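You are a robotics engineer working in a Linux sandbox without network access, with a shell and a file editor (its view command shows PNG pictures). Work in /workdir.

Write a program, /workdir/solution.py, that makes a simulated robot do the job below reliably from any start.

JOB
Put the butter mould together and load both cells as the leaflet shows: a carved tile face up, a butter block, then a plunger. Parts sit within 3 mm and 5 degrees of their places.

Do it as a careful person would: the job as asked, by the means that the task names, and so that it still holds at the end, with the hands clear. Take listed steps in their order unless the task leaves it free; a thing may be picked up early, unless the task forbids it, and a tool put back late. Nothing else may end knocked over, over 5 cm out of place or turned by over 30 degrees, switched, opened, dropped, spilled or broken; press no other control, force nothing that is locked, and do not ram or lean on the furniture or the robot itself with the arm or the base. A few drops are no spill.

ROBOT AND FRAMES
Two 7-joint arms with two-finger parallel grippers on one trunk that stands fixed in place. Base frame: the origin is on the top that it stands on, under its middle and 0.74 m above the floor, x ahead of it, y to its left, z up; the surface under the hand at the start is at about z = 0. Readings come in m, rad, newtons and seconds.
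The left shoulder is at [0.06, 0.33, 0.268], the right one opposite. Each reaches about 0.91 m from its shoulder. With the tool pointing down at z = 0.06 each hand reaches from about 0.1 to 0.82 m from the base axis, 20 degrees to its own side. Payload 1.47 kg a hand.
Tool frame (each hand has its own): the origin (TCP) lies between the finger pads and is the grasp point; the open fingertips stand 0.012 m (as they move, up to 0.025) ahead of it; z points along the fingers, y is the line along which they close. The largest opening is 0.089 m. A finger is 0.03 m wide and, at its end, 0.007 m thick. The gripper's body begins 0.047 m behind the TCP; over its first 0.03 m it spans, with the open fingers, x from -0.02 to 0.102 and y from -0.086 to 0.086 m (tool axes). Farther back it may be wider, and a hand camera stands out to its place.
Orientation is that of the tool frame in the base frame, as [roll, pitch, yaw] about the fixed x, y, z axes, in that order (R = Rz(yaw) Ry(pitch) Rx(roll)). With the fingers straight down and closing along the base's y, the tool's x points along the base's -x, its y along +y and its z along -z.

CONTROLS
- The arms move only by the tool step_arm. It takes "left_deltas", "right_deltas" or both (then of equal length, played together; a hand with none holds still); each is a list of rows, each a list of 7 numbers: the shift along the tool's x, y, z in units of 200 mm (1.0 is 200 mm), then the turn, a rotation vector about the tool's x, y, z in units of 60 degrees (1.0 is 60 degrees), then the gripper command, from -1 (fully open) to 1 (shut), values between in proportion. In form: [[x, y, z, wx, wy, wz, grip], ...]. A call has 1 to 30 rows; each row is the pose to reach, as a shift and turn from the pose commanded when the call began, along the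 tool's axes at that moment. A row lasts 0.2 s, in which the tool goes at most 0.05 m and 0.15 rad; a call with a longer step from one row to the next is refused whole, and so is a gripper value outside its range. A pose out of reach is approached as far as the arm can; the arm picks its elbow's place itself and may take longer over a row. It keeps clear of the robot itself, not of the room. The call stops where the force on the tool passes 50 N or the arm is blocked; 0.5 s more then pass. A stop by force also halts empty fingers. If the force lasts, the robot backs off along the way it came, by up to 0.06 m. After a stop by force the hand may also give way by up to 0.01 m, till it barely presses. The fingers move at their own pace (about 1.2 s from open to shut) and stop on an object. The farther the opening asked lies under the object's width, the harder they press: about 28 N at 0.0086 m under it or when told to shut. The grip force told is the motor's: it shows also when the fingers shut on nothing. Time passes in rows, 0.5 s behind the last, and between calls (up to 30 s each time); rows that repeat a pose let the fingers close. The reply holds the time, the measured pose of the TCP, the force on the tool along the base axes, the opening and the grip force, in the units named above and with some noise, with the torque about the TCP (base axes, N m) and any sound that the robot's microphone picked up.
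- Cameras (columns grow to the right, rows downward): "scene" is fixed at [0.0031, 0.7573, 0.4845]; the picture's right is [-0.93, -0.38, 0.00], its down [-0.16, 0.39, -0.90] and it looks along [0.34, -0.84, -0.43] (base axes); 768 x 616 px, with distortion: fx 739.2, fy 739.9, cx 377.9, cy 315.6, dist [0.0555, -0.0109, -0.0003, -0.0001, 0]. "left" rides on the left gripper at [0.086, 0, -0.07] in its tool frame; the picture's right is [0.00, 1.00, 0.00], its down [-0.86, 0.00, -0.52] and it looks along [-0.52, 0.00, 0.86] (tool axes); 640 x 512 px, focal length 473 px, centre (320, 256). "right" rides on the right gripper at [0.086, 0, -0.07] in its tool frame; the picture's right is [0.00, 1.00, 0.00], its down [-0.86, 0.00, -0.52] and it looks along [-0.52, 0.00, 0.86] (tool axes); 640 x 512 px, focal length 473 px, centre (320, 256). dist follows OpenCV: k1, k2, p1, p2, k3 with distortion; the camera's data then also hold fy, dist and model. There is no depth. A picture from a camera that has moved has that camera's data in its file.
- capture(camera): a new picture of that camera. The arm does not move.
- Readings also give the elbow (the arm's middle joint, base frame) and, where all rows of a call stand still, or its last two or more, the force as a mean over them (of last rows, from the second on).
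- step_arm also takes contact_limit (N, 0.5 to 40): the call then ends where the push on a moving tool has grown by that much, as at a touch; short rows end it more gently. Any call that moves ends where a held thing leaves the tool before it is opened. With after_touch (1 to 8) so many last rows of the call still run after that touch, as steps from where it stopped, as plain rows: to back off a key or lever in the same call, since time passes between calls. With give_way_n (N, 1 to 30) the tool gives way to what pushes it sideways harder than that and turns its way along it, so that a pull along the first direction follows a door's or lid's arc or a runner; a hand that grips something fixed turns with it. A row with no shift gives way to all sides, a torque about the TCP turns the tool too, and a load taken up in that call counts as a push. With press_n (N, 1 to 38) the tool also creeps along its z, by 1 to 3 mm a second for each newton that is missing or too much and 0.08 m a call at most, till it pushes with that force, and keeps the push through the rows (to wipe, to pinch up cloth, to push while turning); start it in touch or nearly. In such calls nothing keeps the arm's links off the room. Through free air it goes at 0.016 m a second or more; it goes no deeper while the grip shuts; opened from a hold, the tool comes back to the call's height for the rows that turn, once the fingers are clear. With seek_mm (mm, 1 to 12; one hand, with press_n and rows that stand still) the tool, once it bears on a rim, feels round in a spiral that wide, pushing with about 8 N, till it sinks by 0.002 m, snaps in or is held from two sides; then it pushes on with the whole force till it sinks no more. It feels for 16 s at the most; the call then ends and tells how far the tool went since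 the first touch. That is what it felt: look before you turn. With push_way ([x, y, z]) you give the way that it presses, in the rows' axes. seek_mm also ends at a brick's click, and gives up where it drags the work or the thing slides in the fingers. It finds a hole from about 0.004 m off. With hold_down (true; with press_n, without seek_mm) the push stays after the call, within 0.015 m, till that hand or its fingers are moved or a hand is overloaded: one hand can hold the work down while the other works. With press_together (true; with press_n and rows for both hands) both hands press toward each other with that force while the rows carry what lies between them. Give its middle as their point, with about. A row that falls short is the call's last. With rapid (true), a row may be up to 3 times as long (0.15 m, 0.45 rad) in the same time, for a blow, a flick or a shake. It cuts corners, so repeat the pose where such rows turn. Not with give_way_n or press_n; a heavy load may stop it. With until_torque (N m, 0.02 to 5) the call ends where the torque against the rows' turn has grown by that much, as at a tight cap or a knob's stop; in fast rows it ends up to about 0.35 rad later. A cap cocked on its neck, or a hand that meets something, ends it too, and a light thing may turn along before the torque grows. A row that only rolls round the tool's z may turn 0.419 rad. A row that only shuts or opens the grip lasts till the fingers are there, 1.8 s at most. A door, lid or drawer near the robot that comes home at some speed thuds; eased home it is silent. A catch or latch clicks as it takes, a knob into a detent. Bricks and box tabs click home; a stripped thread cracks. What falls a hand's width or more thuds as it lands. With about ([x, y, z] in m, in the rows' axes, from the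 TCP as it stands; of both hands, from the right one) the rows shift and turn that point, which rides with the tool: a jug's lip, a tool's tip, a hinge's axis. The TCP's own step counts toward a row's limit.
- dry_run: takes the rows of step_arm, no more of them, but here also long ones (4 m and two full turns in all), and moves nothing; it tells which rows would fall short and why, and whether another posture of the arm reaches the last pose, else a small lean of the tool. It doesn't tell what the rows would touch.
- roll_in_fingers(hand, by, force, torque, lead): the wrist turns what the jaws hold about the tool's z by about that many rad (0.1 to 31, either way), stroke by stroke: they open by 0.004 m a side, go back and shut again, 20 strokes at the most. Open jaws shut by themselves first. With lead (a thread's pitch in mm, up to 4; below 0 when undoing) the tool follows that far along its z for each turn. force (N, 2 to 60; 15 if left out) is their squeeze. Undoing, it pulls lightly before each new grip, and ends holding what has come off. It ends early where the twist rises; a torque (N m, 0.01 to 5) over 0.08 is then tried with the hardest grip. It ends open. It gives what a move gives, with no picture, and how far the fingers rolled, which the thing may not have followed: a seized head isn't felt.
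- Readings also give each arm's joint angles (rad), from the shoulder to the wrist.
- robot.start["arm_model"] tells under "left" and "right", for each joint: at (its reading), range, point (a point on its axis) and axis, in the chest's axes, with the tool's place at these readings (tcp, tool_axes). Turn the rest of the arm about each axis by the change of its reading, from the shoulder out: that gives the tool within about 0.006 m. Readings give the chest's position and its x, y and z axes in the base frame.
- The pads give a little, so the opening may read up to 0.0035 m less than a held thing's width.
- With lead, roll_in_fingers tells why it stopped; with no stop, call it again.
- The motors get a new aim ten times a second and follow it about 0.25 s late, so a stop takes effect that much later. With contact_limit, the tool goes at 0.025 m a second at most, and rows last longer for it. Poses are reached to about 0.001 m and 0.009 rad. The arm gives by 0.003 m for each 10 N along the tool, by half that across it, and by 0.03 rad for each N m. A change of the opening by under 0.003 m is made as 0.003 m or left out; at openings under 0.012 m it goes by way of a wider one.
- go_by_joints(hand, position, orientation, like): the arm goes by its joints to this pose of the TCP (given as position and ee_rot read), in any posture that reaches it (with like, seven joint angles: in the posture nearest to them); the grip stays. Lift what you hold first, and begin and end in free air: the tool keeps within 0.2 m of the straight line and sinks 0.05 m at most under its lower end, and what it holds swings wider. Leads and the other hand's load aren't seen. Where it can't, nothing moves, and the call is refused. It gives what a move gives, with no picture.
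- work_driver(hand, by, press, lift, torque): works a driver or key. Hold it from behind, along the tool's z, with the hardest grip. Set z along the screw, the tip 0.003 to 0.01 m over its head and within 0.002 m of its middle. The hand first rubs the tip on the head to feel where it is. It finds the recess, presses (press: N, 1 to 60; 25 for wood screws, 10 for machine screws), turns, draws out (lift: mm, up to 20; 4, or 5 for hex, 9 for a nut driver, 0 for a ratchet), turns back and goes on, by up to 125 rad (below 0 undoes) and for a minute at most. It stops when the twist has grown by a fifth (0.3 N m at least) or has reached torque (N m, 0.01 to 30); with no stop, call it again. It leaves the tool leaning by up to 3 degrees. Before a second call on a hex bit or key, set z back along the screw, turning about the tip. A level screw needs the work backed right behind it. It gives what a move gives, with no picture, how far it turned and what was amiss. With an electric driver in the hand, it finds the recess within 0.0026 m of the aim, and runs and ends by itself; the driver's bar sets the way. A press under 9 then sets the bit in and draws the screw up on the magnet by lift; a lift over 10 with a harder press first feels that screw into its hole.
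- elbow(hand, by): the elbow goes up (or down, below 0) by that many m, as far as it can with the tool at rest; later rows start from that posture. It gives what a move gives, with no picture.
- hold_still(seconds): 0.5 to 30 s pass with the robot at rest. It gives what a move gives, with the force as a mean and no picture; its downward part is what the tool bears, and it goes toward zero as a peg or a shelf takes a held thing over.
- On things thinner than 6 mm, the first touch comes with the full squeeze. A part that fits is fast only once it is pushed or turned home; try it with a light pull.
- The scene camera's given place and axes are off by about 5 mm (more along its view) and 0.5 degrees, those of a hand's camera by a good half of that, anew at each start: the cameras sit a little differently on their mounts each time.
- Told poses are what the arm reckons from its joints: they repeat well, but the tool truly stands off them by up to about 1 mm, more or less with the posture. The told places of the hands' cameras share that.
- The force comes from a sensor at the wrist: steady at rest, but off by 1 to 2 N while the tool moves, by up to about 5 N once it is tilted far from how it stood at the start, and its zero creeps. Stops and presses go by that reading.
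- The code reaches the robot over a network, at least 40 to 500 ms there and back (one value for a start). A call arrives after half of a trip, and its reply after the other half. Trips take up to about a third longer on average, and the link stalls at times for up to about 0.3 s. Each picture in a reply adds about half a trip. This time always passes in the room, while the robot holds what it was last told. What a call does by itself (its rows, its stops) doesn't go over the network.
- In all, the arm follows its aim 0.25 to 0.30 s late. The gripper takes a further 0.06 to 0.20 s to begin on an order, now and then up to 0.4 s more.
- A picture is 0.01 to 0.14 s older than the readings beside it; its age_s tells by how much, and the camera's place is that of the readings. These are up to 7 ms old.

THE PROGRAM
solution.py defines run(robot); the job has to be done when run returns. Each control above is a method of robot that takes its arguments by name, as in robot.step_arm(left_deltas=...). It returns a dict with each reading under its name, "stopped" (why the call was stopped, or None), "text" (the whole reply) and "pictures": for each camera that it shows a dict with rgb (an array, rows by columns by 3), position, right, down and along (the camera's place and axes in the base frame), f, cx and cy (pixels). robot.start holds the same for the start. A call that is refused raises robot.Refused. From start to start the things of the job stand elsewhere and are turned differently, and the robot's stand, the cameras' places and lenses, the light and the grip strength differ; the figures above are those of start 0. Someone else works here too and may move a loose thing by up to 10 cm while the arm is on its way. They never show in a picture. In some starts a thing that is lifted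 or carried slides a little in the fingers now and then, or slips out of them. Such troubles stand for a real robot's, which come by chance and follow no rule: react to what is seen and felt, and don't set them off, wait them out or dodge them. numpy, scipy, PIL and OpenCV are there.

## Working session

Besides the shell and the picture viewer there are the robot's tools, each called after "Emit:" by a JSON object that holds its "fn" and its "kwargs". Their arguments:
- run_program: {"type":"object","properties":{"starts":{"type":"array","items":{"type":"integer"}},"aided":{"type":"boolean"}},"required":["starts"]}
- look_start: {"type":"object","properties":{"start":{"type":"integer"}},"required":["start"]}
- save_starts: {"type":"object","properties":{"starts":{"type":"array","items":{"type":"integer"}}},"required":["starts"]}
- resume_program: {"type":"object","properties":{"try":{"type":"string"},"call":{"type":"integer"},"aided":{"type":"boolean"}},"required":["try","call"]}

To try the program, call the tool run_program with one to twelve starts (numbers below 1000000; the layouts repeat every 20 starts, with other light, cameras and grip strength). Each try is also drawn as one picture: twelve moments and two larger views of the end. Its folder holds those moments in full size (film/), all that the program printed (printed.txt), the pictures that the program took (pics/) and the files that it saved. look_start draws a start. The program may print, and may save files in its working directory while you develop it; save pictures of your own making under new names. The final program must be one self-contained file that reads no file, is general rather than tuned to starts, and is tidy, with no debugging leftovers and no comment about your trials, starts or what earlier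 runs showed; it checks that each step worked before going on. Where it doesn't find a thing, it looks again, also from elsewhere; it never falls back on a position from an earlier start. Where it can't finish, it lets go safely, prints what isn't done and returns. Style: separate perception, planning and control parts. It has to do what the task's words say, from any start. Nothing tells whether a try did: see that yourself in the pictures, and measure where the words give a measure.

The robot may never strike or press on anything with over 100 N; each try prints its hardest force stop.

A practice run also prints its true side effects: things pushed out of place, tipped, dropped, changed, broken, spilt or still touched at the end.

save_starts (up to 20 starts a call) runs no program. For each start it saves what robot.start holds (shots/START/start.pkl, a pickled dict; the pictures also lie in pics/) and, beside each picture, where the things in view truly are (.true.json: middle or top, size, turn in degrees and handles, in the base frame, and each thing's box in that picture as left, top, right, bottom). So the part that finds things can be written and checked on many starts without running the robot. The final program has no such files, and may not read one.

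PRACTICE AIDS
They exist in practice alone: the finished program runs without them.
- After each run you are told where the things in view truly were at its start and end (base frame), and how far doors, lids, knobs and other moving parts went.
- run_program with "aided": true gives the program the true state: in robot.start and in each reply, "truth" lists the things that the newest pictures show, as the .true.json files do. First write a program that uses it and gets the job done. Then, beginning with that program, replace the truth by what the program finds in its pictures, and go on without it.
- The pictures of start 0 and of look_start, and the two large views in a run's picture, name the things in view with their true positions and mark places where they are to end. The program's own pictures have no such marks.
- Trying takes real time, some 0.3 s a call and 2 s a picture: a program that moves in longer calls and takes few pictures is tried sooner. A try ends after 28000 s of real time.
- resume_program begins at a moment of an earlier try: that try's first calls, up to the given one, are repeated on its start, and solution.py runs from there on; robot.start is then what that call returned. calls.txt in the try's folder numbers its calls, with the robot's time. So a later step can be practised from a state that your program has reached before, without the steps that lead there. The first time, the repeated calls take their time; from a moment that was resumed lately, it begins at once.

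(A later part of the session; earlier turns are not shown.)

```bash
cd /workdir && cat src/40_planning.py src/50_control.py
```

```text
# ------------------------------------------------------------------ planning

FINGERS_DOWN = turn(y=np.pi)
SHOULDER_HEIGHT, SHOULDER_RADIUS = 268.0, 90.0
WRIST_BEHIND, WRIST_ASIDE = 247.0, 76.0


def hand_pose(position, heading, lean=0.0):
    """The hand pointing down, its camera looking toward the heading, its fingers leaning that way."""
    return shift(*position) @ turn(z=heading) @ turn(y=-lean) @ FINGERS_DOWN


def heading_of(pose):
    return np.arctan2(-pose[0, 1], pose[1, 1])


def viewpoint(camera, target, distance, heading, slant):
    """The hand's pose from which its camera sees the target at that distance and slant."""
    along = camera.mount[:3, 2]
    hand = hand_pose((0, 0, 0), heading, slant - np.arctan2(-along[0], along[2]))
    return shift(*(np.asarray(target) - apply(hand @ camera.mount, np.array([0, 0, distance])))) @ hand


class Handling:
    """How a kind of part is gripped and fitted.

    side: the hand whose tray it comes on; depth: how far below its top the fingertips reach;
    width: its thickness there; gaps: air between part and open finger when picking and when letting go;
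    entry, home: heights above its place at which it first meets the mould, and under which it is safely in;
    play: room along x and y there; lowest: height under which the fingertips would meet the mould;
    press: how far under its place it is aimed; squeeze: by how much the opening asked lies under the width;
    setback: grip behind its middle, so that the camera sees both of its ends.
    """

    def __init__(self, side, depth, width, gaps, entry, home, play, lowest=0, press=4, squeeze=10, setback=0):
        self.side, self.depth, self.width, self.gaps = side, depth, width, gaps
        self.entry, self.home, self.play, self.lowest, self.press = entry, home, np.array(play), lowest, press
        self.squeeze, self.setback = squeeze, setback


HANDLING = {
    TILE: Handling("right", depth=12, width=52, gaps=(5.5, 5), entry=4, home=2, play=(1.2, 1.5)),
    WALL: Handling("left", depth=27, width=14, gaps=(8, 6), entry=10, home=4, play=(1.0, 0.5)),
    BOARD: Handling("left", depth=21, width=10, gaps=(9, 6), entry=66, home=4, play=(1.0, 0.7), setback=4),
    YOKE: Handling("left", depth=11, width=16, gaps=(8, 0.7), entry=28, home=5.8, play=(1.2, 0.8), lowest=97),
    BUTTER: Handling("right", depth=14, width=50, gaps=(5.5, 4), entry=62, home=42, play=(1.0, 1.0), lowest=98.5,
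                     squeeze=3.9),
    PLUNGER: Handling("right", depth=21, width=28, gaps=(8, 6), entry=22, home=4, play=(1.1, 1.1), press=0),
}
NUDGES = [(0, 0), (0, 0), (1, 0), (0, 0.9), (-1, 0), (0, -0.9), (0, 0), (1.8, 0), (0, 1.6), (-1.8, 0), (0, -1.6)]


def hand_boxes(opening):
    return np.vstack([finger_boxes(opening), [box((-20, 102), 86, (-77, -47)), box((-40, 125), 60, (-130, -77))]])


@functools.cache
def hand_points(opening):
    boxes = hand_boxes(opening)
    return np.vstack([fill_boxes(boxes[:-2], 6.0), fill_boxes(boxes[-2:], 14.0)])


def clearance(points, things):
    """The least distance of the points from the table and from the things."""
    near = [t for t in things if np.linalg.norm(points[::20] - t.centre, axis=1).min() < t.shape.radius + 40]
    return min([points[:, 2].min()] + [box_distance(apply(inverse(t.pose), points), t.shape.boxes).min() for t in near])


def fingertip_height(hand, opening):
    return apply(hand, hand_points(opening))[:, 2].min()


def strain(arm, hand):
    """How awkward a pose is: the last joint near a stop, or the elbow nearly folded or stretched."""
    wrist = arm.wrist_for(hand)
    way = apply(hand, np.array([0, 0, -WRIST_BEHIND])) - [*arm.shoulder, SHOULDER_HEIGHT]
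    along = way @ hand[:3, 2]
    span = np.hypot(along, np.sqrt(way @ way - along ** 2) - WRIST_ASIDE)
    return (4 * max(0, rad(35) - wrist) + 0.3 * abs(wrist - rad(130)) + 3 * max(0, wrist - rad(290))
            + max(0, 166 - span) / 6 + max(0, span - 590) / 8)


class Grasp:
    """A hand's pose in a part's frame, with the part's width between the pads and a cost for a poor hold."""

    def __init__(self, shape, pose, width, cost, fitting):
        self.pose, self.width, self.cost, self.fitting = pose, width, cost, fitting
        self.opened = min(width + 2 * (HANDLING[shape].gaps[0] if fitting else 4.5), FULL_OPENING - 1)
        self.closed = max(0, width - HANDLING[shape].squeeze)


def fitting_grasps(shape, leans=rad([0, 6, 12, 18, 24, -6, -12, -18]), slides=(0,)):
    """The grasps from above with which a part can be fitted; a leaning hand grips less deep, as a corner leads."""
    handling = HANDLING[shape]
    grasps = []
    for angle, lean, slide in itertools.product(np.arange(0, 6, min(shape.symmetry, np.pi)), leans, slides):
        fingertips = shift(z=shape.high[2] - handling.depth + 11 * abs(np.sin(lean))) @ turn(z=angle)
        pose = fingertips @ hand_pose((handling.setback + slide, 0, 0), 0, lean) @ shift(z=-fingertip_reach(handling.width))
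        grasps.append(Grasp(shape, pose, handling.width, 4 * abs(lean) + abs(slide) / 10, fitting=True))
    return grasps


def lifting_grasps(thing):
    """Grasps on two opposite faces of a fallen part, square to a side that faces upward or with the hand upright."""
    shape, grasps, ways = thing.shape, [], []
    for axes in Rotation.create_group("O").as_matrix():
        down = -thing.pose[2, :3] @ axes
        ways += [axes] if down[2] > 0.69 else []
        if down[2] > 0.69 and abs(down[0]) > 0.2:
            ways.append(axes @ turn(y=np.arctan2(down[0], down[2]))[:3, :3])
    for axes in ways:
        points = fill_boxes(shape.boxes, 2.0) @ axes
        for x, spare in itertools.product(np.arange(points[:, 0].min(), points[:, 0].max(), 6.0), (2, 5)):
            band = points[np.abs(points[:, 0] - x) < 15]
            tip = min(band[:, 2].min() + 22, band[:, 2].max() - spare)
            if tip - band[:, 2].min() < 4.9:
                continue
            held = band[band[:, 2] <= tip]
            low, high = held[:, 1].min(), held[:, 1].max()
            pads = [held[np.abs(held[:, 1] - side) < 0.5, 0] for side in (low, high)]
            hold = min(pad.max() for pad in pads) - max(pad.min() for pad in pads)
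            if high - low < 78 and hold > 7:
                pose = make_pose(rotation=axes) @ shift(x, (low + high) / 2, tip - fingertip_reach(high - low))
                off_centre = abs(x - shape.centre @ axes[:, 0])
                grasps.append(Grasp(shape, pose, high - low, 20 / hold + off_centre / 20 + spare / 4, fitting=False))
    return grasps


def choose_taking_grasp(shape, giving, opening):
    """The fitting grasp that keeps clear of another hand, posed in the part's frame; None if none does."""
    options = []
    for grasp in fitting_grasps(shape, leans=[0], slides=(0, -5, 5, -10, 10) if shape in (WALL, YOKE) else (0,)):
        room = box_distance(apply(inverse(giving) @ grasp.pose, hand_points(grasp.opened)), hand_boxes(opening)).min()
        if room > 3 and giving[:3, 2] @ grasp.pose[:3, 2] < 0.5:
            options.append((grasp.cost - min(room, 12) / 4, grasp))
    return min(options, key=lambda option: option[0], default=(0, None))[1]


def can_be_taken_over(shape, grasp):
    """Tells whether the other hand can take a part out of a grasp; of a plain block, either end may become its top."""
    ends = [np.eye(4), shape.turned_over(np.eye(4))] if shape.reversible else [np.eye(4)]
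    return any(choose_taking_grasp(shape, end @ grasp.pose, grasp.opened) for end in ends)


def meeting_poses(shape, spot, left, right):
    """Poses of a part high over a spot at which two hands, posed in its frame, come at it each from its own side."""
    across = right[:3, 2] - left[:3, 2]
    upward = -(right[:3, 2] + left[:3, 2])
    opposed = np.linalg.norm(upward) < 0.5
    upward = left[:3, 0] + right[:3, 0] if opposed else upward
    rotation = Rotation.align_vectors([[0, 1, 0], [0, 0, 1]], [across, upward])[0].as_matrix()
    return [shift(*spot, 300) @ turn(y=rad(pitch)) @ make_pose(rotation=rotation) @ shift(*-shape.centre)
            for pitch in ((0, 90, -90, 180) if opposed else (0, -20, -40, 20))]


def seatings(shape, place, in_hand):
    """The poses that equal a place by the part's symmetry and leave the fingers closing along its y."""
    poses = [place @ turn(z=angle) for angle in np.arange(0, 2 * np.pi - 0.1, shape.symmetry)]
    return [pose for pose in poses if abs((inverse(place) @ pose @ inverse(in_hand))[1, 1]) > 0.7]


def choose_grasp(arms, thing, place, others):
    """The arm and the grasp with room for the hand and an easy reach at both ends, or None for a part out of reach.

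    A fallen part may need a grasp from which the other hand takes it over.
    """
    shape = thing.shape
    grasps = [grasp for grasp in fitting_grasps(shape) if (thing.pose @ grasp.pose)[2, 2] < -0.69]
    if not thing.upright:
        grasps += [grasp for grasp in lifting_grasps(thing) if can_be_taken_over(shape, grasp)]
    options = []
    for arm, grasp in itertools.product(arms, grasps):
        hand = thing.pose @ grasp.pose
        points = apply(hand, hand_points(grasp.opened))
        cost = strain(arm, hand) + grasp.cost + 12 * (arm.side != HANDLING[shape].side)
        if grasp.fitting:
            cost += min(strain(arm, pose @ grasp.pose) for pose in seatings(shape, place, inverse(grasp.pose)))
        else:
            tips = fingertip_height(hand, grasp.width)
            cost += 6 + 2 * max(0, thing.body[:, 2].min() + 1 - tips) + 0.4 * max(0, TRAY_RAILS - tips)
        cost += max(0, SHOULDER_RADIUS - np.linalg.norm(points[:, :2] - arm.shoulder, axis=1).min()) / 5
        cost += 8 * sum(abs(hand[:3, 1] @ tried[:3, 1]) > 0.9 and np.linalg.norm(hand[:2, 3] - tried[:2, 3]) < 20
                        and hand[2, 3] < tried[2, 3] + 2 for tried in arm.touched)
        cost += 4 * sum(np.linalg.norm(to_twist(inverse(tried) @ hand) / [20, 20, 20, 0.1, 0.1, 0.1]) < 1.4
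                        for tried in arm.unreached)
        if cost < 60:
            room = clearance(points, others)
            options.append((cost + 1.5 * max(0, 4 - room) + 3 * max(0, -room), arm, grasp))
    DBG.options = options  #DBG
    DBG.cost = min([option[0] for option in options] + [99])  #DBG
    return min(options, key=lambda option: option[0], default=None)


def approach_of(thing, hand, outward):
    """The way back from a hand's grasping pose that is nearest to outward, and how far along it the fingers are clear."""
    way = outward - (outward @ hand[:3, 1]) * hand[:3, 1]
    way /= np.linalg.norm(way)
    fingers = apply(hand, fill_boxes(finger_boxes(HANDLING[thing.shape].width), 40.0))
    return way, (thing.body @ way).max() - (fingers @ way).min()


def choose_touch(arm, thing, opening):
    """The hand's pose with its fingertips on the middle of a thing's top, as upright as the arm allows."""
    options = []
    for quarter_turns, lean in itertools.product(range(4), rad([0, 6, 12, 18, -6, -12, -18])):
        hand = thing.pose @ hand_pose((0, 0, 0), quarter_turns * np.pi / 2, lean) @ shift(z=10 - fingertip_reach(opening))
        hand = shift(z=thing.body[:, 2].max() - fingertip_height(hand, opening)) @ hand
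        options.append((strain(arm, hand) + 6 * abs(lean), hand))
    return min(options, key=lambda option: option[0])[1]


def seat_for(scene, shape, place):
    """Where a part has to go: boards and yokes follow the walls, which have play in their slots."""
    if shape not in (BOARD, YOKE):
        return scene.base.pose @ place
    walls = [inverse(scene.base.pose) @ t.pose for t in scene.seated if t.shape is WALL]
    low, high = sorted((apply(wall, np.array([place[0, 3] * np.sign(wall[0, 0]), 0, 76])) for wall in walls),
                       key=lambda end: end[1])
    middle, way = (low + high) / 2, high - low
    return scene.base.pose @ shift(middle[0], middle[1], place[2, 3]) @ turn(z=np.arctan2(way[1], way[0]))


# ------------------------------------------------------------------- control

class Arm:
    """Moves one hand. Rows count from the commanded pose, so an estimate of that is kept."""

    STEP, SWING, ROWS = 40.0, 0.13, 30
    PLAIN_POSTURE = [0.2, 0, 0, 2.1, 0, 1, -1]

    def __init__(self, robot, side):
        self.robot, self.side = robot, side
        self.sign = 1 if side == "left" else -1
        self.shoulder = np.array([60.0, 330.0 * self.sign])
        self.reading = robot.start
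        self.aim, self.aim_weight = self.pose, 1
        self.opening_asked = FULL_OPENING
        self.camera = Camera(robot.start["pictures"][side], self.pose)
        self.touched, self.unreached = [], []

    @property
    def pose(self):
        rotation = Rotation.from_euler("xyz", self.reading[self.side + "_ee_rot"]).as_matrix()
        return make_pose(1000 * np.array(self.reading[self.side + "_position"]), rotation)

    @property
    def opening(self):
        return 1000 * self.reading[self.side + "_grip_width"]

    @property
    def force(self):
        return np.array(self.reading[self.side + "_contact_force"])

    @property
    def gripping(self):
        return self.reading[self.side + "_gripper_force"] > 1.2 and self.opening > self.opening_asked + 0.2

    def azimuth(self, position):
        way = np.asarray(position)[:2] - self.shoulder
        return np.arctan2(way[1], way[0])

    def wrist_for(self, pose):
        """Turn of the wrist that a pose needs: 0 to 2 pi between the last joint's two stops."""
        return (self.sign * (heading_of(pose) - self.azimuth(pose[:3, 3])) + rad(15)) % (2 * np.pi) - rad(15)

    def wrist_now(self):
        joint = self.reading[self.side + "_joint angles"][6] + np.pi
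        return joint + wrap(self.wrist_for(self.pose) - joint)

    def call(self, control, **arguments):
        """Calls one of the robot's controls; tells whether it ran to its end."""
        try:
            self.reading = control(**arguments)
        except self.robot.Refused as refusal:
            print("Refused:", refusal)
            return False
        if self.reading["stopped"]: print('   stopped:', self.reading["stopped"][:95], self.pose[:3, 3].round(1), self.force, round(self.opening, 1))  #DBG
        return not self.reading["stopped"]

    def lose_aim(self):
        self.aim, self.aim_weight = self.pose, 0

    def play(self, poses, **options):
        """Goes through the poses, one a row; tells whether it came to their end."""
        grip = float(np.clip(1 - 2 * self.opening_asked / FULL_OPENING, -1, 1))
        for first in range(0, len(poses), self.ROWS):
            chunk = poses[first:first + self.ROWS]
            twists = [to_twist(inverse(self.aim) @ pose) for pose in chunk]
            rows = [[*(t[:3] / 200).tolist(), *(t[3:] / rad(60)).tolist(), grip] for t in twists]
            if not self.call(self.robot.step_arm, **{self.side + "_deltas": rows}, **options):
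                self.lose_aim()
                return False
            self.aim = chunk[-1]
        return True

    def line(self, goal, step=None, wrist=None):
        """Poses along the straight way to the goal; the wrist keeps between its stops."""
        start = self.aim
        swing = wrap(heading_of(goal) - heading_of(start))
        if wrist is not None:
            rough = (self.sign * (wrist - self.wrist_now())
                     + self.azimuth(goal[:3, 3]) - self.azimuth(start[:3, 3]))
            swing = rough + wrap(swing - rough)
        lean = Rotation.from_matrix((inverse(turn(z=swing) @ start) @ goal)[:3, :3]).as_rotvec()
        way = goal[:3, 3] - start[:3, 3]
        count = int(max(np.linalg.norm(way) / (step or self.STEP),
                        (abs(swing) + np.linalg.norm(lean)) / self.SWING)) + 1
        return [make_pose(start[:3, 3] + s * way, (turn(z=s * swing) @ start @ turn(*(s * lean)))[:3, :3])
                for s in np.arange(1, count + 1) / count]

    def move(self, goal, step=None, wrist=None):
        """A move through free air; tells whether the goal was reached."""
        for _ in range(2):
            poses = self.line(goal, step, wrist)
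            for first in range(0, len(poses), 18):
                last = [goal] if first + 18 >= len(poses) else []
                if not self.play(poses[first:first + 18] + last):
                    return False
            miss = to_twist(inverse(self.aim) @ self.pose)
            if np.linalg.norm(miss[:3]) < 3 and np.linalg.norm(miss[3:]) < rad(1.5):
                self.aim_weight = min(self.aim_weight + 1, 6)
                self.aim = self.aim @ from_twist(miss / self.aim_weight)
                return True
            print('short', self.side, goal[:3, 3].round(), miss.round(2), self.reading[self.side + "_joint angles"])  #DBG
            self.lose_aim()
        return False

    def travel(self, goal):
        return self.move(goal, wrist=self.wrist_for(goal))

    def rise_to(self, height, step=None):
        return self.aim[2, 3] >= height or self.move(shift(z=height - self.aim[2, 3]) @ self.aim, step)

    def feel(self, goal, step, limit):
        """Goes straight toward the goal in short rows; tells whether it met something."""
        return not self.play(self.line(goal, step), contact_limit=limit)

    def seek(self, force):
        """Bears down on a rim and feels round for the slot beside it."""
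        down = (-self.aim[2, :3]).tolist()
        self.play([self.aim] * 3, press_n=force, seek_mm=2.5, push_way=down)
        self.lose_aim()

    def wipe(self, change, force):
        """Presses down lightly and keeps that push while the hand's pose undergoes a change."""
        down = (-self.aim[2, :3]).tolist()
        self.play([self.aim] * 6, press_n=force, push_way=down)
        self.lose_aim()
        goal = change @ self.aim
        self.play(self.line(goal, 0.6) + [goal] * 2, press_n=force, push_way=down)
        self.lose_aim()

    def back_off(self, way=UP):
        self.play([shift(*(distance * way)) @ self.aim for distance in (2, 5, 9, 14, 20, 28, 40, 55, 55)])

    def is_at(self, goal):
        if np.linalg.norm(self.pose[:3, 3] - goal[:3, 3]) < 3:
            return True
        self.lose_aim()
        return False

    def swing_to(self, goal):
        """Goes by its joints to a pose high in the air, if it can in a plain posture; tells whether it got there."""
        angles = Rotation.from_matrix(goal[:3, :3]).as_euler("xyz")
        for posture in ({"like": self.PLAIN_POSTURE}, {}):
            if self.call(self.robot.go_by_joints, hand=self.side, position=(goal[:3, 3] / 1000).tolist(),
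                         orientation=angles.tolist(), **posture):
                break
        self.lose_aim()
        return np.linalg.norm(to_twist(inverse(goal) @ self.pose) / [9, 9, 9, 0.1, 0.1, 0.1]) < 1

    def swing_home(self):
        self.swing_to(hand_pose((380, 250 * self.sign, 300), rad(110) * self.sign))

    def untwist(self):
        """Brings an arm whose shoulder has wound itself up back to a plain posture."""
        joints = self.reading[self.side + "_joint angles"]
        if max(abs(joints[0]), abs(joints[2])) > 2.2 and self.rise_to(280):
            print('untwist', joints)  #DBG
            self.swing_home()

    def settle(self, goal, misfit):
        """Comes at the goal anew until the misfit is under 1, as each approach ends a little differently."""
        self.move(goal)
        for attempt in range(14):
            if misfit(self.pose) < 1 + 0.06 * attempt:
                break
            way = 2.4 * attempt
            aside = shift(2 * np.cos(way), 2 * np.sin(way), 2) @ goal @ turn(z=rad(1.1) * np.cos(1.7 * way))
            self.play([aside])
            self.move(goal)
        print('   settled', attempt, round(misfit(self.pose), 2))  #DBG

    def set_opening(self, opening):
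        self.opening_asked = opening
        self.play([self.aim] * 2)

    def picture(self):
        data = self.robot.capture(camera=self.side)
        DBG.picture(self, data)  #DBG
        return Picture(data["pictures"][self.side], self.camera, self.opening)
```

```bash
cd /workdir && cat src/60_job.py
```

```text
# ------------------------------------------------------------------- the job

class Trouble(Exception):
    """A step did not work; spot is where to look again."""

    def __init__(self, text, spot=None):
        super().__init__(text)
        self.spot = spot


class Load:
    """A part in a hand: the grasp, the part's pose in the tool's frame, and a pose in which it can be set down."""

    def __init__(self, arm, shape, grasp, in_hand, origin):
        self.arm, self.shape, self.grasp, self.in_hand, self.origin = arm, shape, grasp, in_hand, origin
        self.knocked = False

    @property
    def thing(self):
        return Thing(self.shape, self.arm.pose @ self.in_hand)

    @property
    def hang(self):
        return max(25, apply(self.in_hand, self.shape.body)[:, 2].max())

    @property
    def held(self):
        return self.arm.gripping and abs(self.arm.opening - self.grasp.width) < 5

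    def turn_over(self):
        """From now on, the other end of a plain block counts as its top."""
        self.in_hand, self.origin = self.shape.turned_over(self.in_hand), self.shape.turned_over(self.origin)


class Job:
    def __init__(self, robot):
        self.arms = {side: Arm(robot, side) for side in ("left", "right")}
        self.scene = Scene()
        self.working = None
        self.load = None

    def carried(self):
        return [self.load.thing] if self.load else []

    # Getting about

    def park(self, arm):
        arm.rise_to(230)
        arm.travel(hand_pose((300, 480 * arm.sign, 290), rad(70) * arm.sign))

    def take_turn(self, arm):
        if self.working not in (None, arm):
            self.park(self.working)
        self.working = arm
        arm.untwist()

    def arm_for(self, shape, position):
        arm = self.arms[HANDLING[shape].side]
        if np.linalg.norm(position[:2] - arm.shoulder) > 700:
            arm = min(self.arms.values(), key=lambda other: np.linalg.norm(position[:2] - other.shoulder))
        return arm

    def fly(self, arm, goal):
        """Up, over everything and carefully down to the goal; tells whether it got there untouched."""
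        hang = self.load.hang if self.load else 25
        height = max(thing.body[:, 2].max() for thing in self.scene.things()) + hang + 15
        above = shift(z=max(0, height - goal[2, 3])) @ goal
        if not (arm.rise_to(height, 20) and arm.travel(above)):
            return False
        return above[2, 3] - goal[2, 3] < 0.1 or not arm.feel(goal, 5, 6) and arm.is_at(goal)

    # Looking

    def view(self, arm, spot, distance=430, wrist=110, heading=None):
        spot = np.array([min(spot[0], 480), spot[1], 0])
        if heading is None:
            heading = arm.azimuth(spot) + arm.sign * rad(wrist)
        arm.rise_to(210, 20)
        if not self.load:
            arm.opening_asked = FULL_OPENING
        arm.travel(viewpoint(arm.camera, spot, distance, heading, 0))
        DBG.tag = 'view'  #DBG
        return arm.picture()

    def overview(self, columns=(330,)):
        pictures = []
        for arm, rows in ((self.arms["left"], (400, 210, 30)), (self.arms["right"], (-500, -320, -130))):
            self.take_turn(arm)
            pictures += [self.view(arm, (x, y), heading=arm.sign * rad(90)) for x in columns for y in rows]
        return pictures

    def calibrate(self, arm):
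        self.take_turn(arm)
        for _ in range(3):
            spot = self.scene.base.pose[:3, 3] + [0, 0, 240]
            pictures = []
            for wrist in rad([230, 140, 50]):
                arm.travel(hand_pose(spot, arm.azimuth(spot) + arm.sign * wrist))
                pictures.append(arm.picture())
            pictures.append(self.view(arm, spot, 335))
            pose = calibrate(pictures)
            if pose is not None:
                return self.scene.move_base(pose)
            self.find_mould(arm)
        raise Trouble("the %s camera does not show the mould's base well enough" % arm.side)

    def survey(self):
        pictures = self.overview()
        if not self.scene.find_base(pictures) and not self.scene.find_base(self.overview((220, 440))):
            raise Trouble("the mould's base is not to be found")
        self.calibrate(self.arms["right"])
        self.calibrate(self.arms["left"])
        self.scene.find_loose(pictures)

    def find_mould(self, arm):
        for aside in ([0, 0], [60, 80], [-60, -80], [-60, 80], [60, -80]):
            picture = self.view(arm, self.scene.base.centre[:2] + aside, 460)
            if self.scene.find_base([picture], self.carried()):
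                return
        raise Trouble("the mould is not to be found")

    def view_mould(self, arm, place, distance, wrist=110):
        """A picture from right above a place in the mould, which is looked for if it has been moved."""
        for _ in range(2):
            picture = self.view(arm, (self.scene.base.pose @ place)[:3, 3], distance, wrist)
            if self.scene.track_base(picture):
                break
            self.find_mould(arm)
        return picture

    def look_round(self, shape, spot):
        """Renews what is known of the loose parts about a spot; one of that shape may have fallen there."""
        arm = self.arm_for(shape, spot)
        self.take_turn(arm)
        spot = np.array([np.clip(spot[0], 230, 430), spot[1]])
        pictures = [self.view(arm, spot + aside, 400) for aside in ([0, 0], [55, 75], [55, -75], [-75, 0])]
        self.scene.find_loose(pictures)
        self.scene.find_fallen(pictures, shape)

    def find_part(self, shape):
        """A loose part of a shape, the nearest to the mould first; None if none is missing there any more."""
        scene = self.scene
        for columns in ((330,), (220, 440), (170, 290, 410), None):
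            things = [thing for thing in scene.loose if thing.shape is shape]
            if things or not scene.free_places(shape):
                return min(things, key=lambda thing: np.linalg.norm(thing.centre - scene.base.centre), default=None)
            if columns:
                pictures = self.overview(columns)
                scene.find_loose(pictures)
                if not any(thing.shape is shape for thing in scene.loose):
                    scene.find_fallen(pictures, shape)
        raise Trouble("no %s is to be found" % shape.name)

    # Picking

    def confirm(self, arm, thing, play, least):
        """Corrects a part's pose from close by; gives how far it was off."""
        picture, others = arm.picture(), self.scene.things(thing)
        fitter = fit_resting if thing.upright else fit_lying
        starts = lookalikes(thing.shape, thing.pose)[:2]
        fits = [fitter([picture], thing.shape, pose, others, play, reaches=(12, 8, 5, 3, 3)) for pose in starts]
        fit = max(fits, key=lambda fit: fit.support)
        print('  ', DBG.tag, tw(inverse(thing.pose) @ fit.pose), [round(f.support, 2) for f in fits], fit.count)  #DBG
        if fit.support < least:
            raise Trouble("the %s is not where it was seen" % thing.shape.name, thing.centre)
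        before, thing.pose = thing.centre, fit.pose
        return np.linalg.norm((thing.centre - before)[:2])

    def close_in(self, arm, thing, grasp, outward):
        """From a little way off, brings the open fingers round a part, looking at it on the way."""
        name, before = thing.shape.name, thing.pose
        DBG.tag = 'hover'  #DBG
        self.confirm(arm, thing, 8 if thing.upright else 2, 0.55)
        if thing.pose[:3, 0] @ before[:3, 0] < 0:
            grasp.pose = turn(z=np.pi) @ grasp.pose
        hand = thing.pose @ grasp.pose
        way, depth = approach_of(thing, hand, outward)
        arm.move(shift(*(way * (depth + 12))) @ hand)
        if arm.feel(hand, 4, 5):
            swing = fingertip_reach(grasp.width) - fingertip_reach(grasp.opened)
            if (arm.pose[:3, 3] - hand[:3, 3]) @ way + swing > 5:
                arm.touched.append(hand)
                raise Trouble("the fingers met something beside the %s" % name, thing.centre)
            arm.move(shift(*(way * (swing + 1))) @ arm.aim)
        elif not arm.is_at(hand):
            arm.unreached.append(hand)
            raise Trouble("the hand did not reach the %s" % name, thing.centre)
        DBG.tag = 'down'  #DBG
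        if self.confirm(arm, thing, 2 if thing.upright else 1, 0.45) > 3:
            raise Trouble("the %s has moved" % name, thing.centre)

    def grip(self, arm, thing, grasp, outward):
        """Grips a part from a little way off and gives the load; if that fails, the open hand backs off."""
        try:
            self.close_in(arm, thing, grasp, outward)
            arm.set_opening(grasp.closed)
            print('   shut', round(arm.opening, 1), arm.reading[arm.side + '_gripper_force'], arm.force, tw(inverse(thing.pose @ grasp.pose) @ arm.pose), arm.reading[arm.side + '_joint angles'])  #DBG
            off = to_twist(inverse(thing.pose @ grasp.pose) @ arm.pose) * [1, 0, 1, 0, 1, 0]
            load = Load(arm, thing.shape, grasp, inverse(grasp.pose @ from_twist(off)), thing.pose)
            if not load.held:
                arm.touched.append(thing.pose @ grasp.pose)
                raise Trouble("the fingers did not close on the %s" % thing.shape.name, thing.centre)
            return load
        except Trouble:
            arm.set_opening(grasp.opened)
            arm.back_off(approach_of(thing, arm.pose, outward)[0])
            raise

    def pick(self, thing, place):
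        """Takes a loose part so that it can be fitted."""
        shape = thing.shape
        choice = choose_grasp(self.arms.values(), thing, place, self.scene.things(thing))
        if choice is None:
            raise Trouble("no hand can take the %s as it lies" % shape.name, thing.centre)
        _, arm, grasp = choice
        self.take_turn(arm)
        print(shape.name, arm.side, 'at', arm.reading['clock'], 'picture', DBG.n, 'cost', round(DBG.cost, 1), 'lean', round(np.degrees(tilt_of(thing.pose @ grasp.pose @ FINGERS_DOWN))), 'wrist', round(np.degrees(arm.wrist_for(thing.pose @ grasp.pose))), 'r', round(np.linalg.norm(thing.centre[:2] - arm.shoulder)), 'width', grasp.width, grasp.fitting)  #DBG
        hand = thing.pose @ grasp.pose
        way, depth = approach_of(thing, hand, UP)
        arm.opening_asked = grasp.opened
        if not self.fly(arm, shift(*(way * (depth + 25))) @ hand):
            arm.unreached.append(hand)
            raise Trouble("the way to the %s is not free" % shape.name, thing.centre)
        self.load = self.grip(arm, thing, grasp, UP)
        self.load.knocked = not thing.upright
        self.scene.loose.remove(thing)
        arm.move(shift(*(14 * way)) @ arm.aim, 5)
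        self.check_load()
        if not grasp.fitting:
            self.hand_over()
        if shape is TILE:
            self.turn_face_up()

    def turn_face_up(self):
        for _ in range(2):
            if shows_carving(self.look_at_load(), self.load.thing.pose):
                return
            self.load.turn_over()
            self.hand_over()

    def hand_over(self):
        """Rights the load: the other hand takes it in mid-air with a fitting grasp."""
        load = self.load
        giver, shape = load.arm, load.shape
        taker = next(arm for arm in self.arms.values() if arm is not giver)
        loose = min(load.grasp.width + 6, FULL_OPENING)
        if shape.reversible and not choose_taking_grasp(shape, inverse(load.in_hand), loose):
            load.turn_over()
        giving = inverse(load.in_hand)
        grasp = choose_taking_grasp(shape, giving, loose)
        if grasp is None:
            raise Trouble("the other hand cannot take the %s" % shape.name, load.origin[:3, 3])
        giver.rise_to(280, 20)
        self.check_load()
        taker.rise_to(280)
        taker.set_opening(grasp.opened)
        beside_mould = (340, np.clip(self.scene.base.centre[1] + 240 * giver.sign, -240, 240))
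        hands = (giving, grasp.pose) if giver.side == "left" else (grasp.pose, giving)
        try:
            for pose in meeting_poses(shape, beside_mould, *hands):
                if giver.swing_to(pose @ giving) and taker.swing_to(pose @ grasp.pose @ shift(z=-130)):
                    break
            else:
                raise Trouble("the hands cannot meet", load.origin[:3, 3])
            self.check_load()
            thing, outward = load.thing, -taker.pose[:3, 2]
            way, depth = approach_of(thing, thing.pose @ grasp.pose, outward)
            taker.move(shift(*(way * (depth + 25))) @ thing.pose @ grasp.pose, 20)
            self.load = self.grip(taker, thing, grasp, outward)
            lay = Thing(shape, load.origin)
            self.load.origin = shift(*lay.centre[:2], lay.body[:, 2].min()) @ turn(z=yaw_of(lay.pose))
            self.load.knocked = True
            giver.set_opening(loose)
        except Trouble as trouble:
            raise Trouble(str(trouble), trouble.spot if self.load is None else load.origin[:3, 3])
        finally:
            self.working = self.load.arm if self.load else giver
            empty = taker if self.working is giver else giver
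            empty.back_off(-empty.pose[:3, 2])
            empty.move(empty.aim @ shift(z=-60))
            empty.swing_home()
            self.park(empty)
            self.working.swing_home()
        self.check_load()

    def check_load(self):
        load = self.load
        if not load.held:
            spot = load.thing.centre
            print('LOST', load.shape.name, spot.round(), load.arm.opening, load.arm.reading['clock'])  #DBG
            self.let_go(load.grasp.width + 2 * HANDLING[load.shape].gaps[1])
            raise Trouble("the %s slipped out of the fingers" % load.shape.name, spot)

    def look_at_load(self):
        """Measures the held part's pose in the hand; gives the picture."""
        load = self.load
        self.check_load()
        DBG.tag = 'over'  #DBG
        picture = load.arm.picture()
        fit = fit_held(picture, load.shape, load.in_hand, self.scene.things(), load.knocked and load.shape is not BUTTER)
        if fit.support > 0.45:
            load.in_hand = fit.pose
        return picture

    def let_go(self, opening):
        load, self.load = self.load, None
        load.arm.set_opening(opening)
        load.arm.back_off(approach_of(load.thing, load.arm.pose, UP)[0])

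    def put_back(self):
        """Sets the held part down where it was taken from."""
        load = self.load
        goal = load.origin @ inverse(load.in_hand)
        if self.fly(load.arm, shift(z=20) @ goal):
            load.arm.feel(shift(z=-6) @ goal, 2, 4)
            if load.arm.pose[2, 3] - goal[2, 3] > 3 and load.shape in (WALL, BOARD) and load.grasp.fitting:
                load.arm.seek(5)
        self.scene.loose.append(load.thing)
        self.let_go(load.grasp.opened)

    # Fitting

    def bring_over(self, place):
        """Carries the load to just above its place; gives the part's seat as seen from there."""
        load, scene = self.load, self.scene
        arm, shape = load.arm, load.shape
        for _ in range(5):
            seat = min(seatings(shape, place, load.in_hand),
                       key=lambda pose: strain(arm, scene.base.pose @ pose @ inverse(load.in_hand)))
            goal = shift(z=HANDLING[shape].entry + 12) @ scene.base.pose @ seat @ inverse(load.in_hand)
            near = np.linalg.norm((inverse(goal) @ arm.pose)[:2, 3]) < 15
            arrived = arm.move(goal, 10) if near else self.fly(arm, goal)
            picture = self.look_at_load()
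            if scene.track_base(picture, [load.thing]):
                if shape in (BOARD, YOKE):
                    scene.track_walls(picture, [load.thing])
                if arrived:
                    return seat_for(scene, shape, place) @ inverse(place) @ seat
            else:
                self.find_mould(arm)
        raise Trouble("the hand does not get over the mould")

    def lower_into(self, seat, search):
        """Lines the load up and lowers it by touch, feeling round for the slot if told to; tells whether it went in."""
        load = self.load
        arm, shape, handling = load.arm, load.shape, HANDLING[load.shape]
        goal = seat @ inverse(load.in_hand)
        foot = shape.body[shape.body[:, 2] < 0.1]

        def misfit(tool):
            misses = apply(inverse(seat) @ tool @ load.in_hand, foot) - foot
            return (np.abs(misses[:, :2]) / (0.55 * handling.play)).max()

        def height():
            return (inverse(seat) @ load.thing.pose)[2, 3]

        def stops_before(level, step, limit):
            target = shift(z=max(level, handling.lowest - fingertip_height(goal, arm.opening))) @ goal
            return arm.aim[2, 3] - target[2, 3] > step and arm.feel(target, step, limit)

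        arm.settle(shift(z=handling.entry + 3) @ goal, misfit)
        self.check_load()
        goal = shift(z=goal[2, 3] - arm.pose[2, 3]) @ arm.pose
        if not (stops_before(handling.entry - 4, 1, 3) or stops_before(4, 3, 5)):
            stops_before(-handling.press, 1, 4)
        print('   down to', tw(inverse(seat) @ load.thing.pose), arm.force, arm.reading[arm.side + '_moment'])  #DBG
        if search and handling.home < height() < handling.entry + 2.5:
            arm.seek(5)
            print('   sought to', tw(inverse(seat) @ load.thing.pose), arm.force)  #DBG
        self.check_load()
        return height() < handling.home

    def put(self, place):
        """Fits the load into its place and lets go of it; gives the part as it should now sit."""
        load = self.load
        handling = HANDLING[load.shape]
        for attempt, nudge in enumerate(NUDGES):
            seat = self.bring_over(place)
            search = attempt > 1 and load.shape in (TILE, WALL, BOARD)
            if self.lower_into(seat @ shift(*(nudge * handling.play)), search):
                self.let_go(handling.width + 2 * handling.gaps[1])
                self.scene.seated.append(Thing(load.shape, seat, place))
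                return self.scene.seated[-1]
            load.knocked = True
        raise Trouble("the %s does not go in" % load.shape.name)

    def centre_butter(self, arm, thing):
        """The fingers cannot follow butter down its cell, so it lands askew; a light touch slides it to the middle."""
        for wrist in (110, 110, 150, 70, 110, 150):
            picture = self.view_mould(arm, thing.place, 320, wrist)
            seat = self.scene.base.pose @ thing.place
            pose = locate_butter(picture, seat)
            if pose is None:
                continue
            distance, angle = misplacement(BUTTER, pose, seat)
            if distance < 1.4 and angle < rad(3):
                return
            hand = choose_touch(arm, Thing(BUTTER, pose), 16)
            arm.opening_asked = 16
            if self.fly(arm, shift(z=5) @ hand) and arm.feel(shift(z=-4) @ hand, 0.5, 1.5):
                arm.wipe(seat @ inverse(pose), 3)
            arm.back_off()
        print("A butter block may lie off the middle of its cell.")

    def inspect(self, arm, thing):
        """Checks a part just let go of, from where the hand is and, in doubt, from both sides."""
        scene, astray = self.scene, []
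        DBG.tag = 'check'  #DBG
        for wrist in (None, 60, 200):
            picture = arm.picture() if wrist is None else self.view_mould(arm, thing.place, 340, wrist)
            scene.track_base(picture)
            pose = scene.fit_seated(picture, thing)
            if pose is not None and is_placed(thing.shape, pose, scene.base.pose @ thing.place):
                return
            astray += [] if pose is None else [pose]
        if len(astray) > 1:
            scene.seated.remove(thing)
            scene.loose.append(Thing(thing.shape, astray[0]))
            raise Trouble("the %s does not sit in its place" % thing.shape.name)

    def fit_next(self, shape):
        """Fits one more part of a shape, or gets things back in order after a trouble."""
        thing = self.find_part(shape)
        if thing is None:
            return
        place = self.scene.free_places(shape)[0]
        try:
            self.pick(thing, self.scene.base.pose @ place)
            thing = self.put(place)
            if shape is not BUTTER:
                self.inspect(self.working, thing)
        except Trouble as trouble:
            print("Trying again:", trouble)
            if self.load:
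                self.put_back()
            if trouble.spot is None:
                self.find_mould(self.working)
            else:
                self.look_round(shape, trouble.spot)

    def check_all(self):
        picture = self.view_mould(self.working, np.eye(4), 360)
        for thing in self.scene.seated:
            pose = self.scene.fit_seated(picture, thing)
            if pose is not None and not is_placed(thing.shape, pose, self.scene.base.pose @ thing.place, 4.5):
                print("A %s may be out of its place." % thing.shape.name)

    def assemble(self):
        self.survey()
        for shape, places in LEAFLET.items():
            for _ in range(len(places) + 7):
                if self.scene.free_places(shape):
                    self.fit_next(shape)
            if self.scene.free_places(shape):
                raise Trouble("the %s could not be fitted" % shape.name)
            for thing in self.scene.seated if shape is BUTTER else ():
                if thing.shape is BUTTER:
                    self.centre_butter(self.working, thing)
        self.check_all()

    def withdraw(self):
        if self.load:
            self.put_back()
        if self.working:
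            self.park(self.working)


def run(robot):
    job = Job(robot)
    try:
        job.assemble()
        print("The mould is put together and both cells are loaded.")
    except Trouble as trouble:
        missing = ["%d x %s" % (count, shape.name) for shape, count in job.scene.unseated().items() if count]
        print("Not done: %s. Not fitted: %s." % (trouble, ", ".join(missing)))
    job.withdraw()
```

```bash
cd /workdir && sed -n 268,306p src/30_perception.py; cat tmp/build.sh tmp/dbg.py tmp/fake.py tmp/f.py tmp/resume.py tmp/sub.py tmp/ik.py; ls runs | tail -30
```

```text
            best_pose[score > best] = len(poses)
            best = np.maximum(best, score)
            poses.append(pose)
    peaks = np.argwhere((best == ndimage.maximum_filter(best, 3)) & (best > 0.12))
    peaks = sorted(map(tuple, peaks), key=lambda p: -best[p])[:most]
    DBG.peaks = [best[p] for p in peaks]  #DBG
    return [shift(xs[p], ys[p], floor) @ poses[best_pose[p]] for p in peaks]


def overlap(a, b):
    """The larger share that one of two things has within the other."""
    if np.linalg.norm(a.centre - b.centre) > a.shape.radius + b.shape.radius:
        return 0.0
    return max((box_distance(apply(inverse(two.pose) @ one.pose, one.shape.inner), two.shape.boxes) < 0).mean()
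               for one, two in ((a, b), (b, a)))


def likeness(picture, shape, fit, others):
    """How well a fit's edges and colour are borne out, from 0 to 1."""
    colour = picture.colour_of(shape, fit.pose, others)
    return fit.support * (0.8 if colour is None else picture.camera.colour_match(shape, colour) ** 0.25)


def candidates(pictures, shape, known, count):
    """Things of a shape that one camera's pictures may show apart from the known things."""
    found = []
    for picture in pictures:
        for pose in sweep_plane(picture, shape, TRAY_FLOOR / 2, 2 * count + 2):
            if any(overlap(Thing(shape, pose), other) > 0.05 for other in known):
                continue
            fit = fit_resting([picture], shape, pose, known, reaches=(7, 5, 3, 2))
            if fit.count < 0.2 * len(shape.points) or likeness(picture, shape, fit, known) < 0.5:
                continue
            fits = [fit if other is picture else fit_resting([other], shape, fit.pose, known, 2, reaches=(4, 2, 2))
                    for other in pictures]
            scores = [likeness(other, shape, each, known) for other, each in zip(pictures, fits)]
            found.append(Thing(shape, fit.pose, score=np.average(scores, weights=[each.count for each in fits])))
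    return found

#!/bin/bash
cd /workdir; cat src/[0-9]*.py "$@" > solution.py; python3 -c "import ast;ast.parse(open('solution.py').read())"; wc -l solution.py


import pickle, time, builtins, traceback
np.set_printoptions(suppress=True, linewidth=200)
_log = open('log.txt', 'w')
def print(*a):
    builtins.print(*a, file=_log, flush=True)
    t = ' '.join(map(str, a))
    if t[:1].isupper() or t.startswith(('short',)): builtins.print(t[:160])
def tw(pose):
    return (to_twist(pose) * [1, 1, 1, 57.3, 57.3, 57.3]).round(2)
class _Dbg:
    n = 0; t0 = time.time(); tag = ''; save = True; job = None
    def picture(self, arm, data):
        d = dict(data['pictures'][arm.side]); d['side'] = arm.side; d['opening'] = arm.opening; d['truth'] = data.get('truth'); d['tag'] = self.tag
        d['told_mount'] = arm.camera.told_mount; d['mount'] = arm.camera.mount; d['cast'] = arm.camera.cast; d['clock'] = arm.reading['clock']
        j = self.job
        if j is not None:
            d['things'] = [(t.shape.name, t.pose, t in j.scene.seated) for t in j.scene.things()]
            d['load'] = j.load and (j.load.shape.name, j.load.in_hand)
        self.n += 1
        if self.save:
            d['rgb'] = cv2.imencode('.png', d['rgb'])[1]
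            pickle.dump(d, open(f'p{self.n:03d}.pkl', 'wb'))
    def lost(self, load):
        self.tag = 'lost'; load.arm.picture()
DBG = _Dbg()
_init = Job.__init__
def _new(self, robot):
    _init(self, robot); DBG.job = self
Job.__init__ = _new
_run = run
def run(robot):
    _run(robot)
    builtins.print('pictures', DBG.n, 'real', round(time.time() - DBG.t0))

_rng = None
_todo = {}
_bring = Job.bring_over
def _fake_bring(self, place):
    global _rng
    load = self.load
    if _rng is None:
        _rng = np.random.default_rng(int(np.asarray(load.arm.robot.start['pictures']['left']['rgb']).sum()) + SEED)
        for s in _rng.permutation(len(FAKE))[:NFAKE]:
            _todo[FAKE[s]] = [int(_rng.integers(len(LEAFLET[FAKE[s]]))), float(_rng.choice(FRACTIONS))]
    entry = _todo.get(load.shape)
    if entry and len(LEAFLET[load.shape]) - len(self.scene.free_places(load.shape)) >= entry[0]:
        del _todo[load.shape]
        arm = load.arm
        seat = min(seatings(load.shape, place, load.in_hand), key=lambda pose: strain(arm, self.scene.base.pose @ pose @ inverse(load.in_hand)))
        goal = shift(z=HANDLING[load.shape].entry + 12) @ self.scene.base.pose @ seat @ inverse(load.in_hand)
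        height = max(thing.body[:, 2].max() for thing in self.scene.things()) + load.hang + 15
        f = entry[1]
        arm.rise_to(height + min(f, 0) * (height - arm.aim[2, 3]), 20)
        if f > 0:
            above = shift(z=max(0, height - goal[2, 3])) @ goal
            poses = arm.line(above, None, arm.wrist_for(above))
            arm.play(poses[:max(1, int(round(f * len(poses))))])
        print('FAKE drop', load.shape.name, f, load.thing.centre.round(), 'picture', DBG.n, arm.reading['clock'])
        asked = arm.opening_asked
        arm.set_opening(load.grasp.width + 8); arm.set_opening(asked)
        self.check_load()
    return _bring(self, place)
Job.bring_over = _fake_bring
if FLIP:
    _carv = shows_carving; _first = [True]
    def shows_carving(picture, pose):
        r = _carv(picture, pose)
        return False if _first and _first.pop() else r
FAKE=[TILE,WALL,BOARD,YOKE,BUTTER,PLUNGER]; NFAKE=3; FRACTIONS=[-0.6,-0.3,0,0,0.3,0.6,0.85,1.0]; FLIP=False; SEED=1

import glob
def run(robot):
    robot.start['pictures'] = {s: robot.capture(camera=s)['pictures'][s] for s in ('left', 'right')}
    job = Job(robot)
    files = sorted(glob.glob('/workdir/runs/%s/p*.pkl' % RESUME[0]))[:RESUME[1]]
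    for f in files:
        d = pickle.load(open(f, 'rb')); job.arms[d['side']].camera.mount = d['mount']; job.arms[d['side']].camera.cast = d.get('cast', np.zeros(2))
    SH = {s.name: s for s in [BASE, *LEAFLET]}; s = job.scene
    for n, pose, seated in d['things']:
        t = Thing(SH[n], make_pose(pose[:3, 3], Rotation.from_matrix(pose[:3, :3]).as_matrix()))
        if n == 'base': s.base = t
        elif seated:
            t.place = min(LEAFLET[t.shape], key=lambda pl: np.linalg.norm((s.base.pose @ pl)[:3, 3] - pose[:3, 3])); s.seated.append(t)
        else: s.loose.append(t)
    job.working = job.arms[d['side']]
    job.working.opening_asked = job.working.opening
    job.survey = lambda: None
    try:
        globals().get('prepare', lambda job: None)(job)
        job.assemble(); print('Done')
    except Trouble as trouble:
        print('Not done', trouble)
    job.withdraw()
def sub(f,a,b):
    f='/workdir/src/'+{'g':'10_geometry','k':'20_kit','p':'30_perception','l':'40_planning','c':'50_control','j':'60_job'}[f]+'.py'
    s=open(f).read(); assert s.count(a)==1,(f,a,s.count(a)); open(f,'w').write(s.replace(a,b))
def between(f,a,b,new):
    f='/workdir/src/'+{'g':'10_geometry','k':'20_kit','p':'30_perception','l':'40_planning','c':'50_control','j':'60_job'}[f]+'.py'
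    s=open(f).read(); assert s.count(a)==1,(a,s.count(a)); i=s.index(a); j=s.index(b,i+1) if b else len(s); open(f,'w').write(s[:i]+new+s[j:])
import sys; sys.path.insert(0,'/workdir/tmp')
from ds import *
from scipy.optimize import least_squares
M=pickle.load(open('/workdir/shots/0/start.pkl','rb'))['arm_model']
def fk(side,q,allp=False):
    m=M[side]; T=shift(z=267.8); pts=[]
    for at,p,a,x in zip(m['at'],m['point'],m['axis'],q):
        p=1000*np.array(p); pts.append(apply(T,p)); T=T@shift(*p)@turn(*(np.array(a)/np.linalg.norm(a)*(x-at)))@shift(*-p)
    T=T@make_pose(1000*np.array(m['tcp']),Rotation.from_matrix(np.array(m['tool_axes']).T).as_matrix())
    return (T,pts) if allp else T
def ik(side,goal,q0,w=0.02):
    lo,hi=np.array(M[side]['range']).T; q0=np.clip(q0,lo+0.06,hi-0.06)
    f=lambda q,w,q0: np.r_[to_twist(inverse(goal)@fk(side,q))/[100,100,100,1,1,1],w*(q-q0)]
    r=least_squares(f,q0,bounds=(lo+0.05,hi-0.05),args=(w,q0),max_nfev=40)
    r=least_squares(f,r.x,bounds=(lo+0.05,hi-0.05),args=(0.001,r.x),max_nfev=20)
    return r.x,np.linalg.norm(r.fun[:6])
LIKE=np.array([0.2,0,0,2.1,0,1,-1])
if __name__=='__main__':
    print(fk('left',[-0.941,0.066,1.421,2.679,-0.009,0.586,1.552]).round(2))
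    t=Thing(BOARD,turn(x=np.pi/2)); seen=set()
    for g in lifting_grasps(t):
        k=choose_taking_grasp(BOARD,g.pose,g.width+6)
        key=tuple(g.pose[:3,:3].round().ravel())
        if k is None or key in seen: continue
        seen.add(key); print('grasp',g.width,g.pose[:3].round().tolist(),k.pose[:3].round().tolist())
        for P in meeting_poses(BOARD,(340,0),g.pose,k.pose):
            for side,h in (('left',P@g.pose),('right',P@k.pose)):
                q,e=ik(side,h,LIKE); print('  ',side,h[:3,0].round(1),h[:3,2].round(1),q.round(2),round(e,3),end='')
            print()
026_start123
026_start124
026_start125
026_start126
026_start128
026_start130
026_start131
026_start133
026_start136
026_start138
027_start119
028_start121
028_start142
028_start147
028_start149
028_start153
028_start157
029_start147
030_start160
030_start162
030_start163
030_start164
030_start165
030_start166
030_start168
030_start170
030_start172
030_start174
030_start175
030_start178
```

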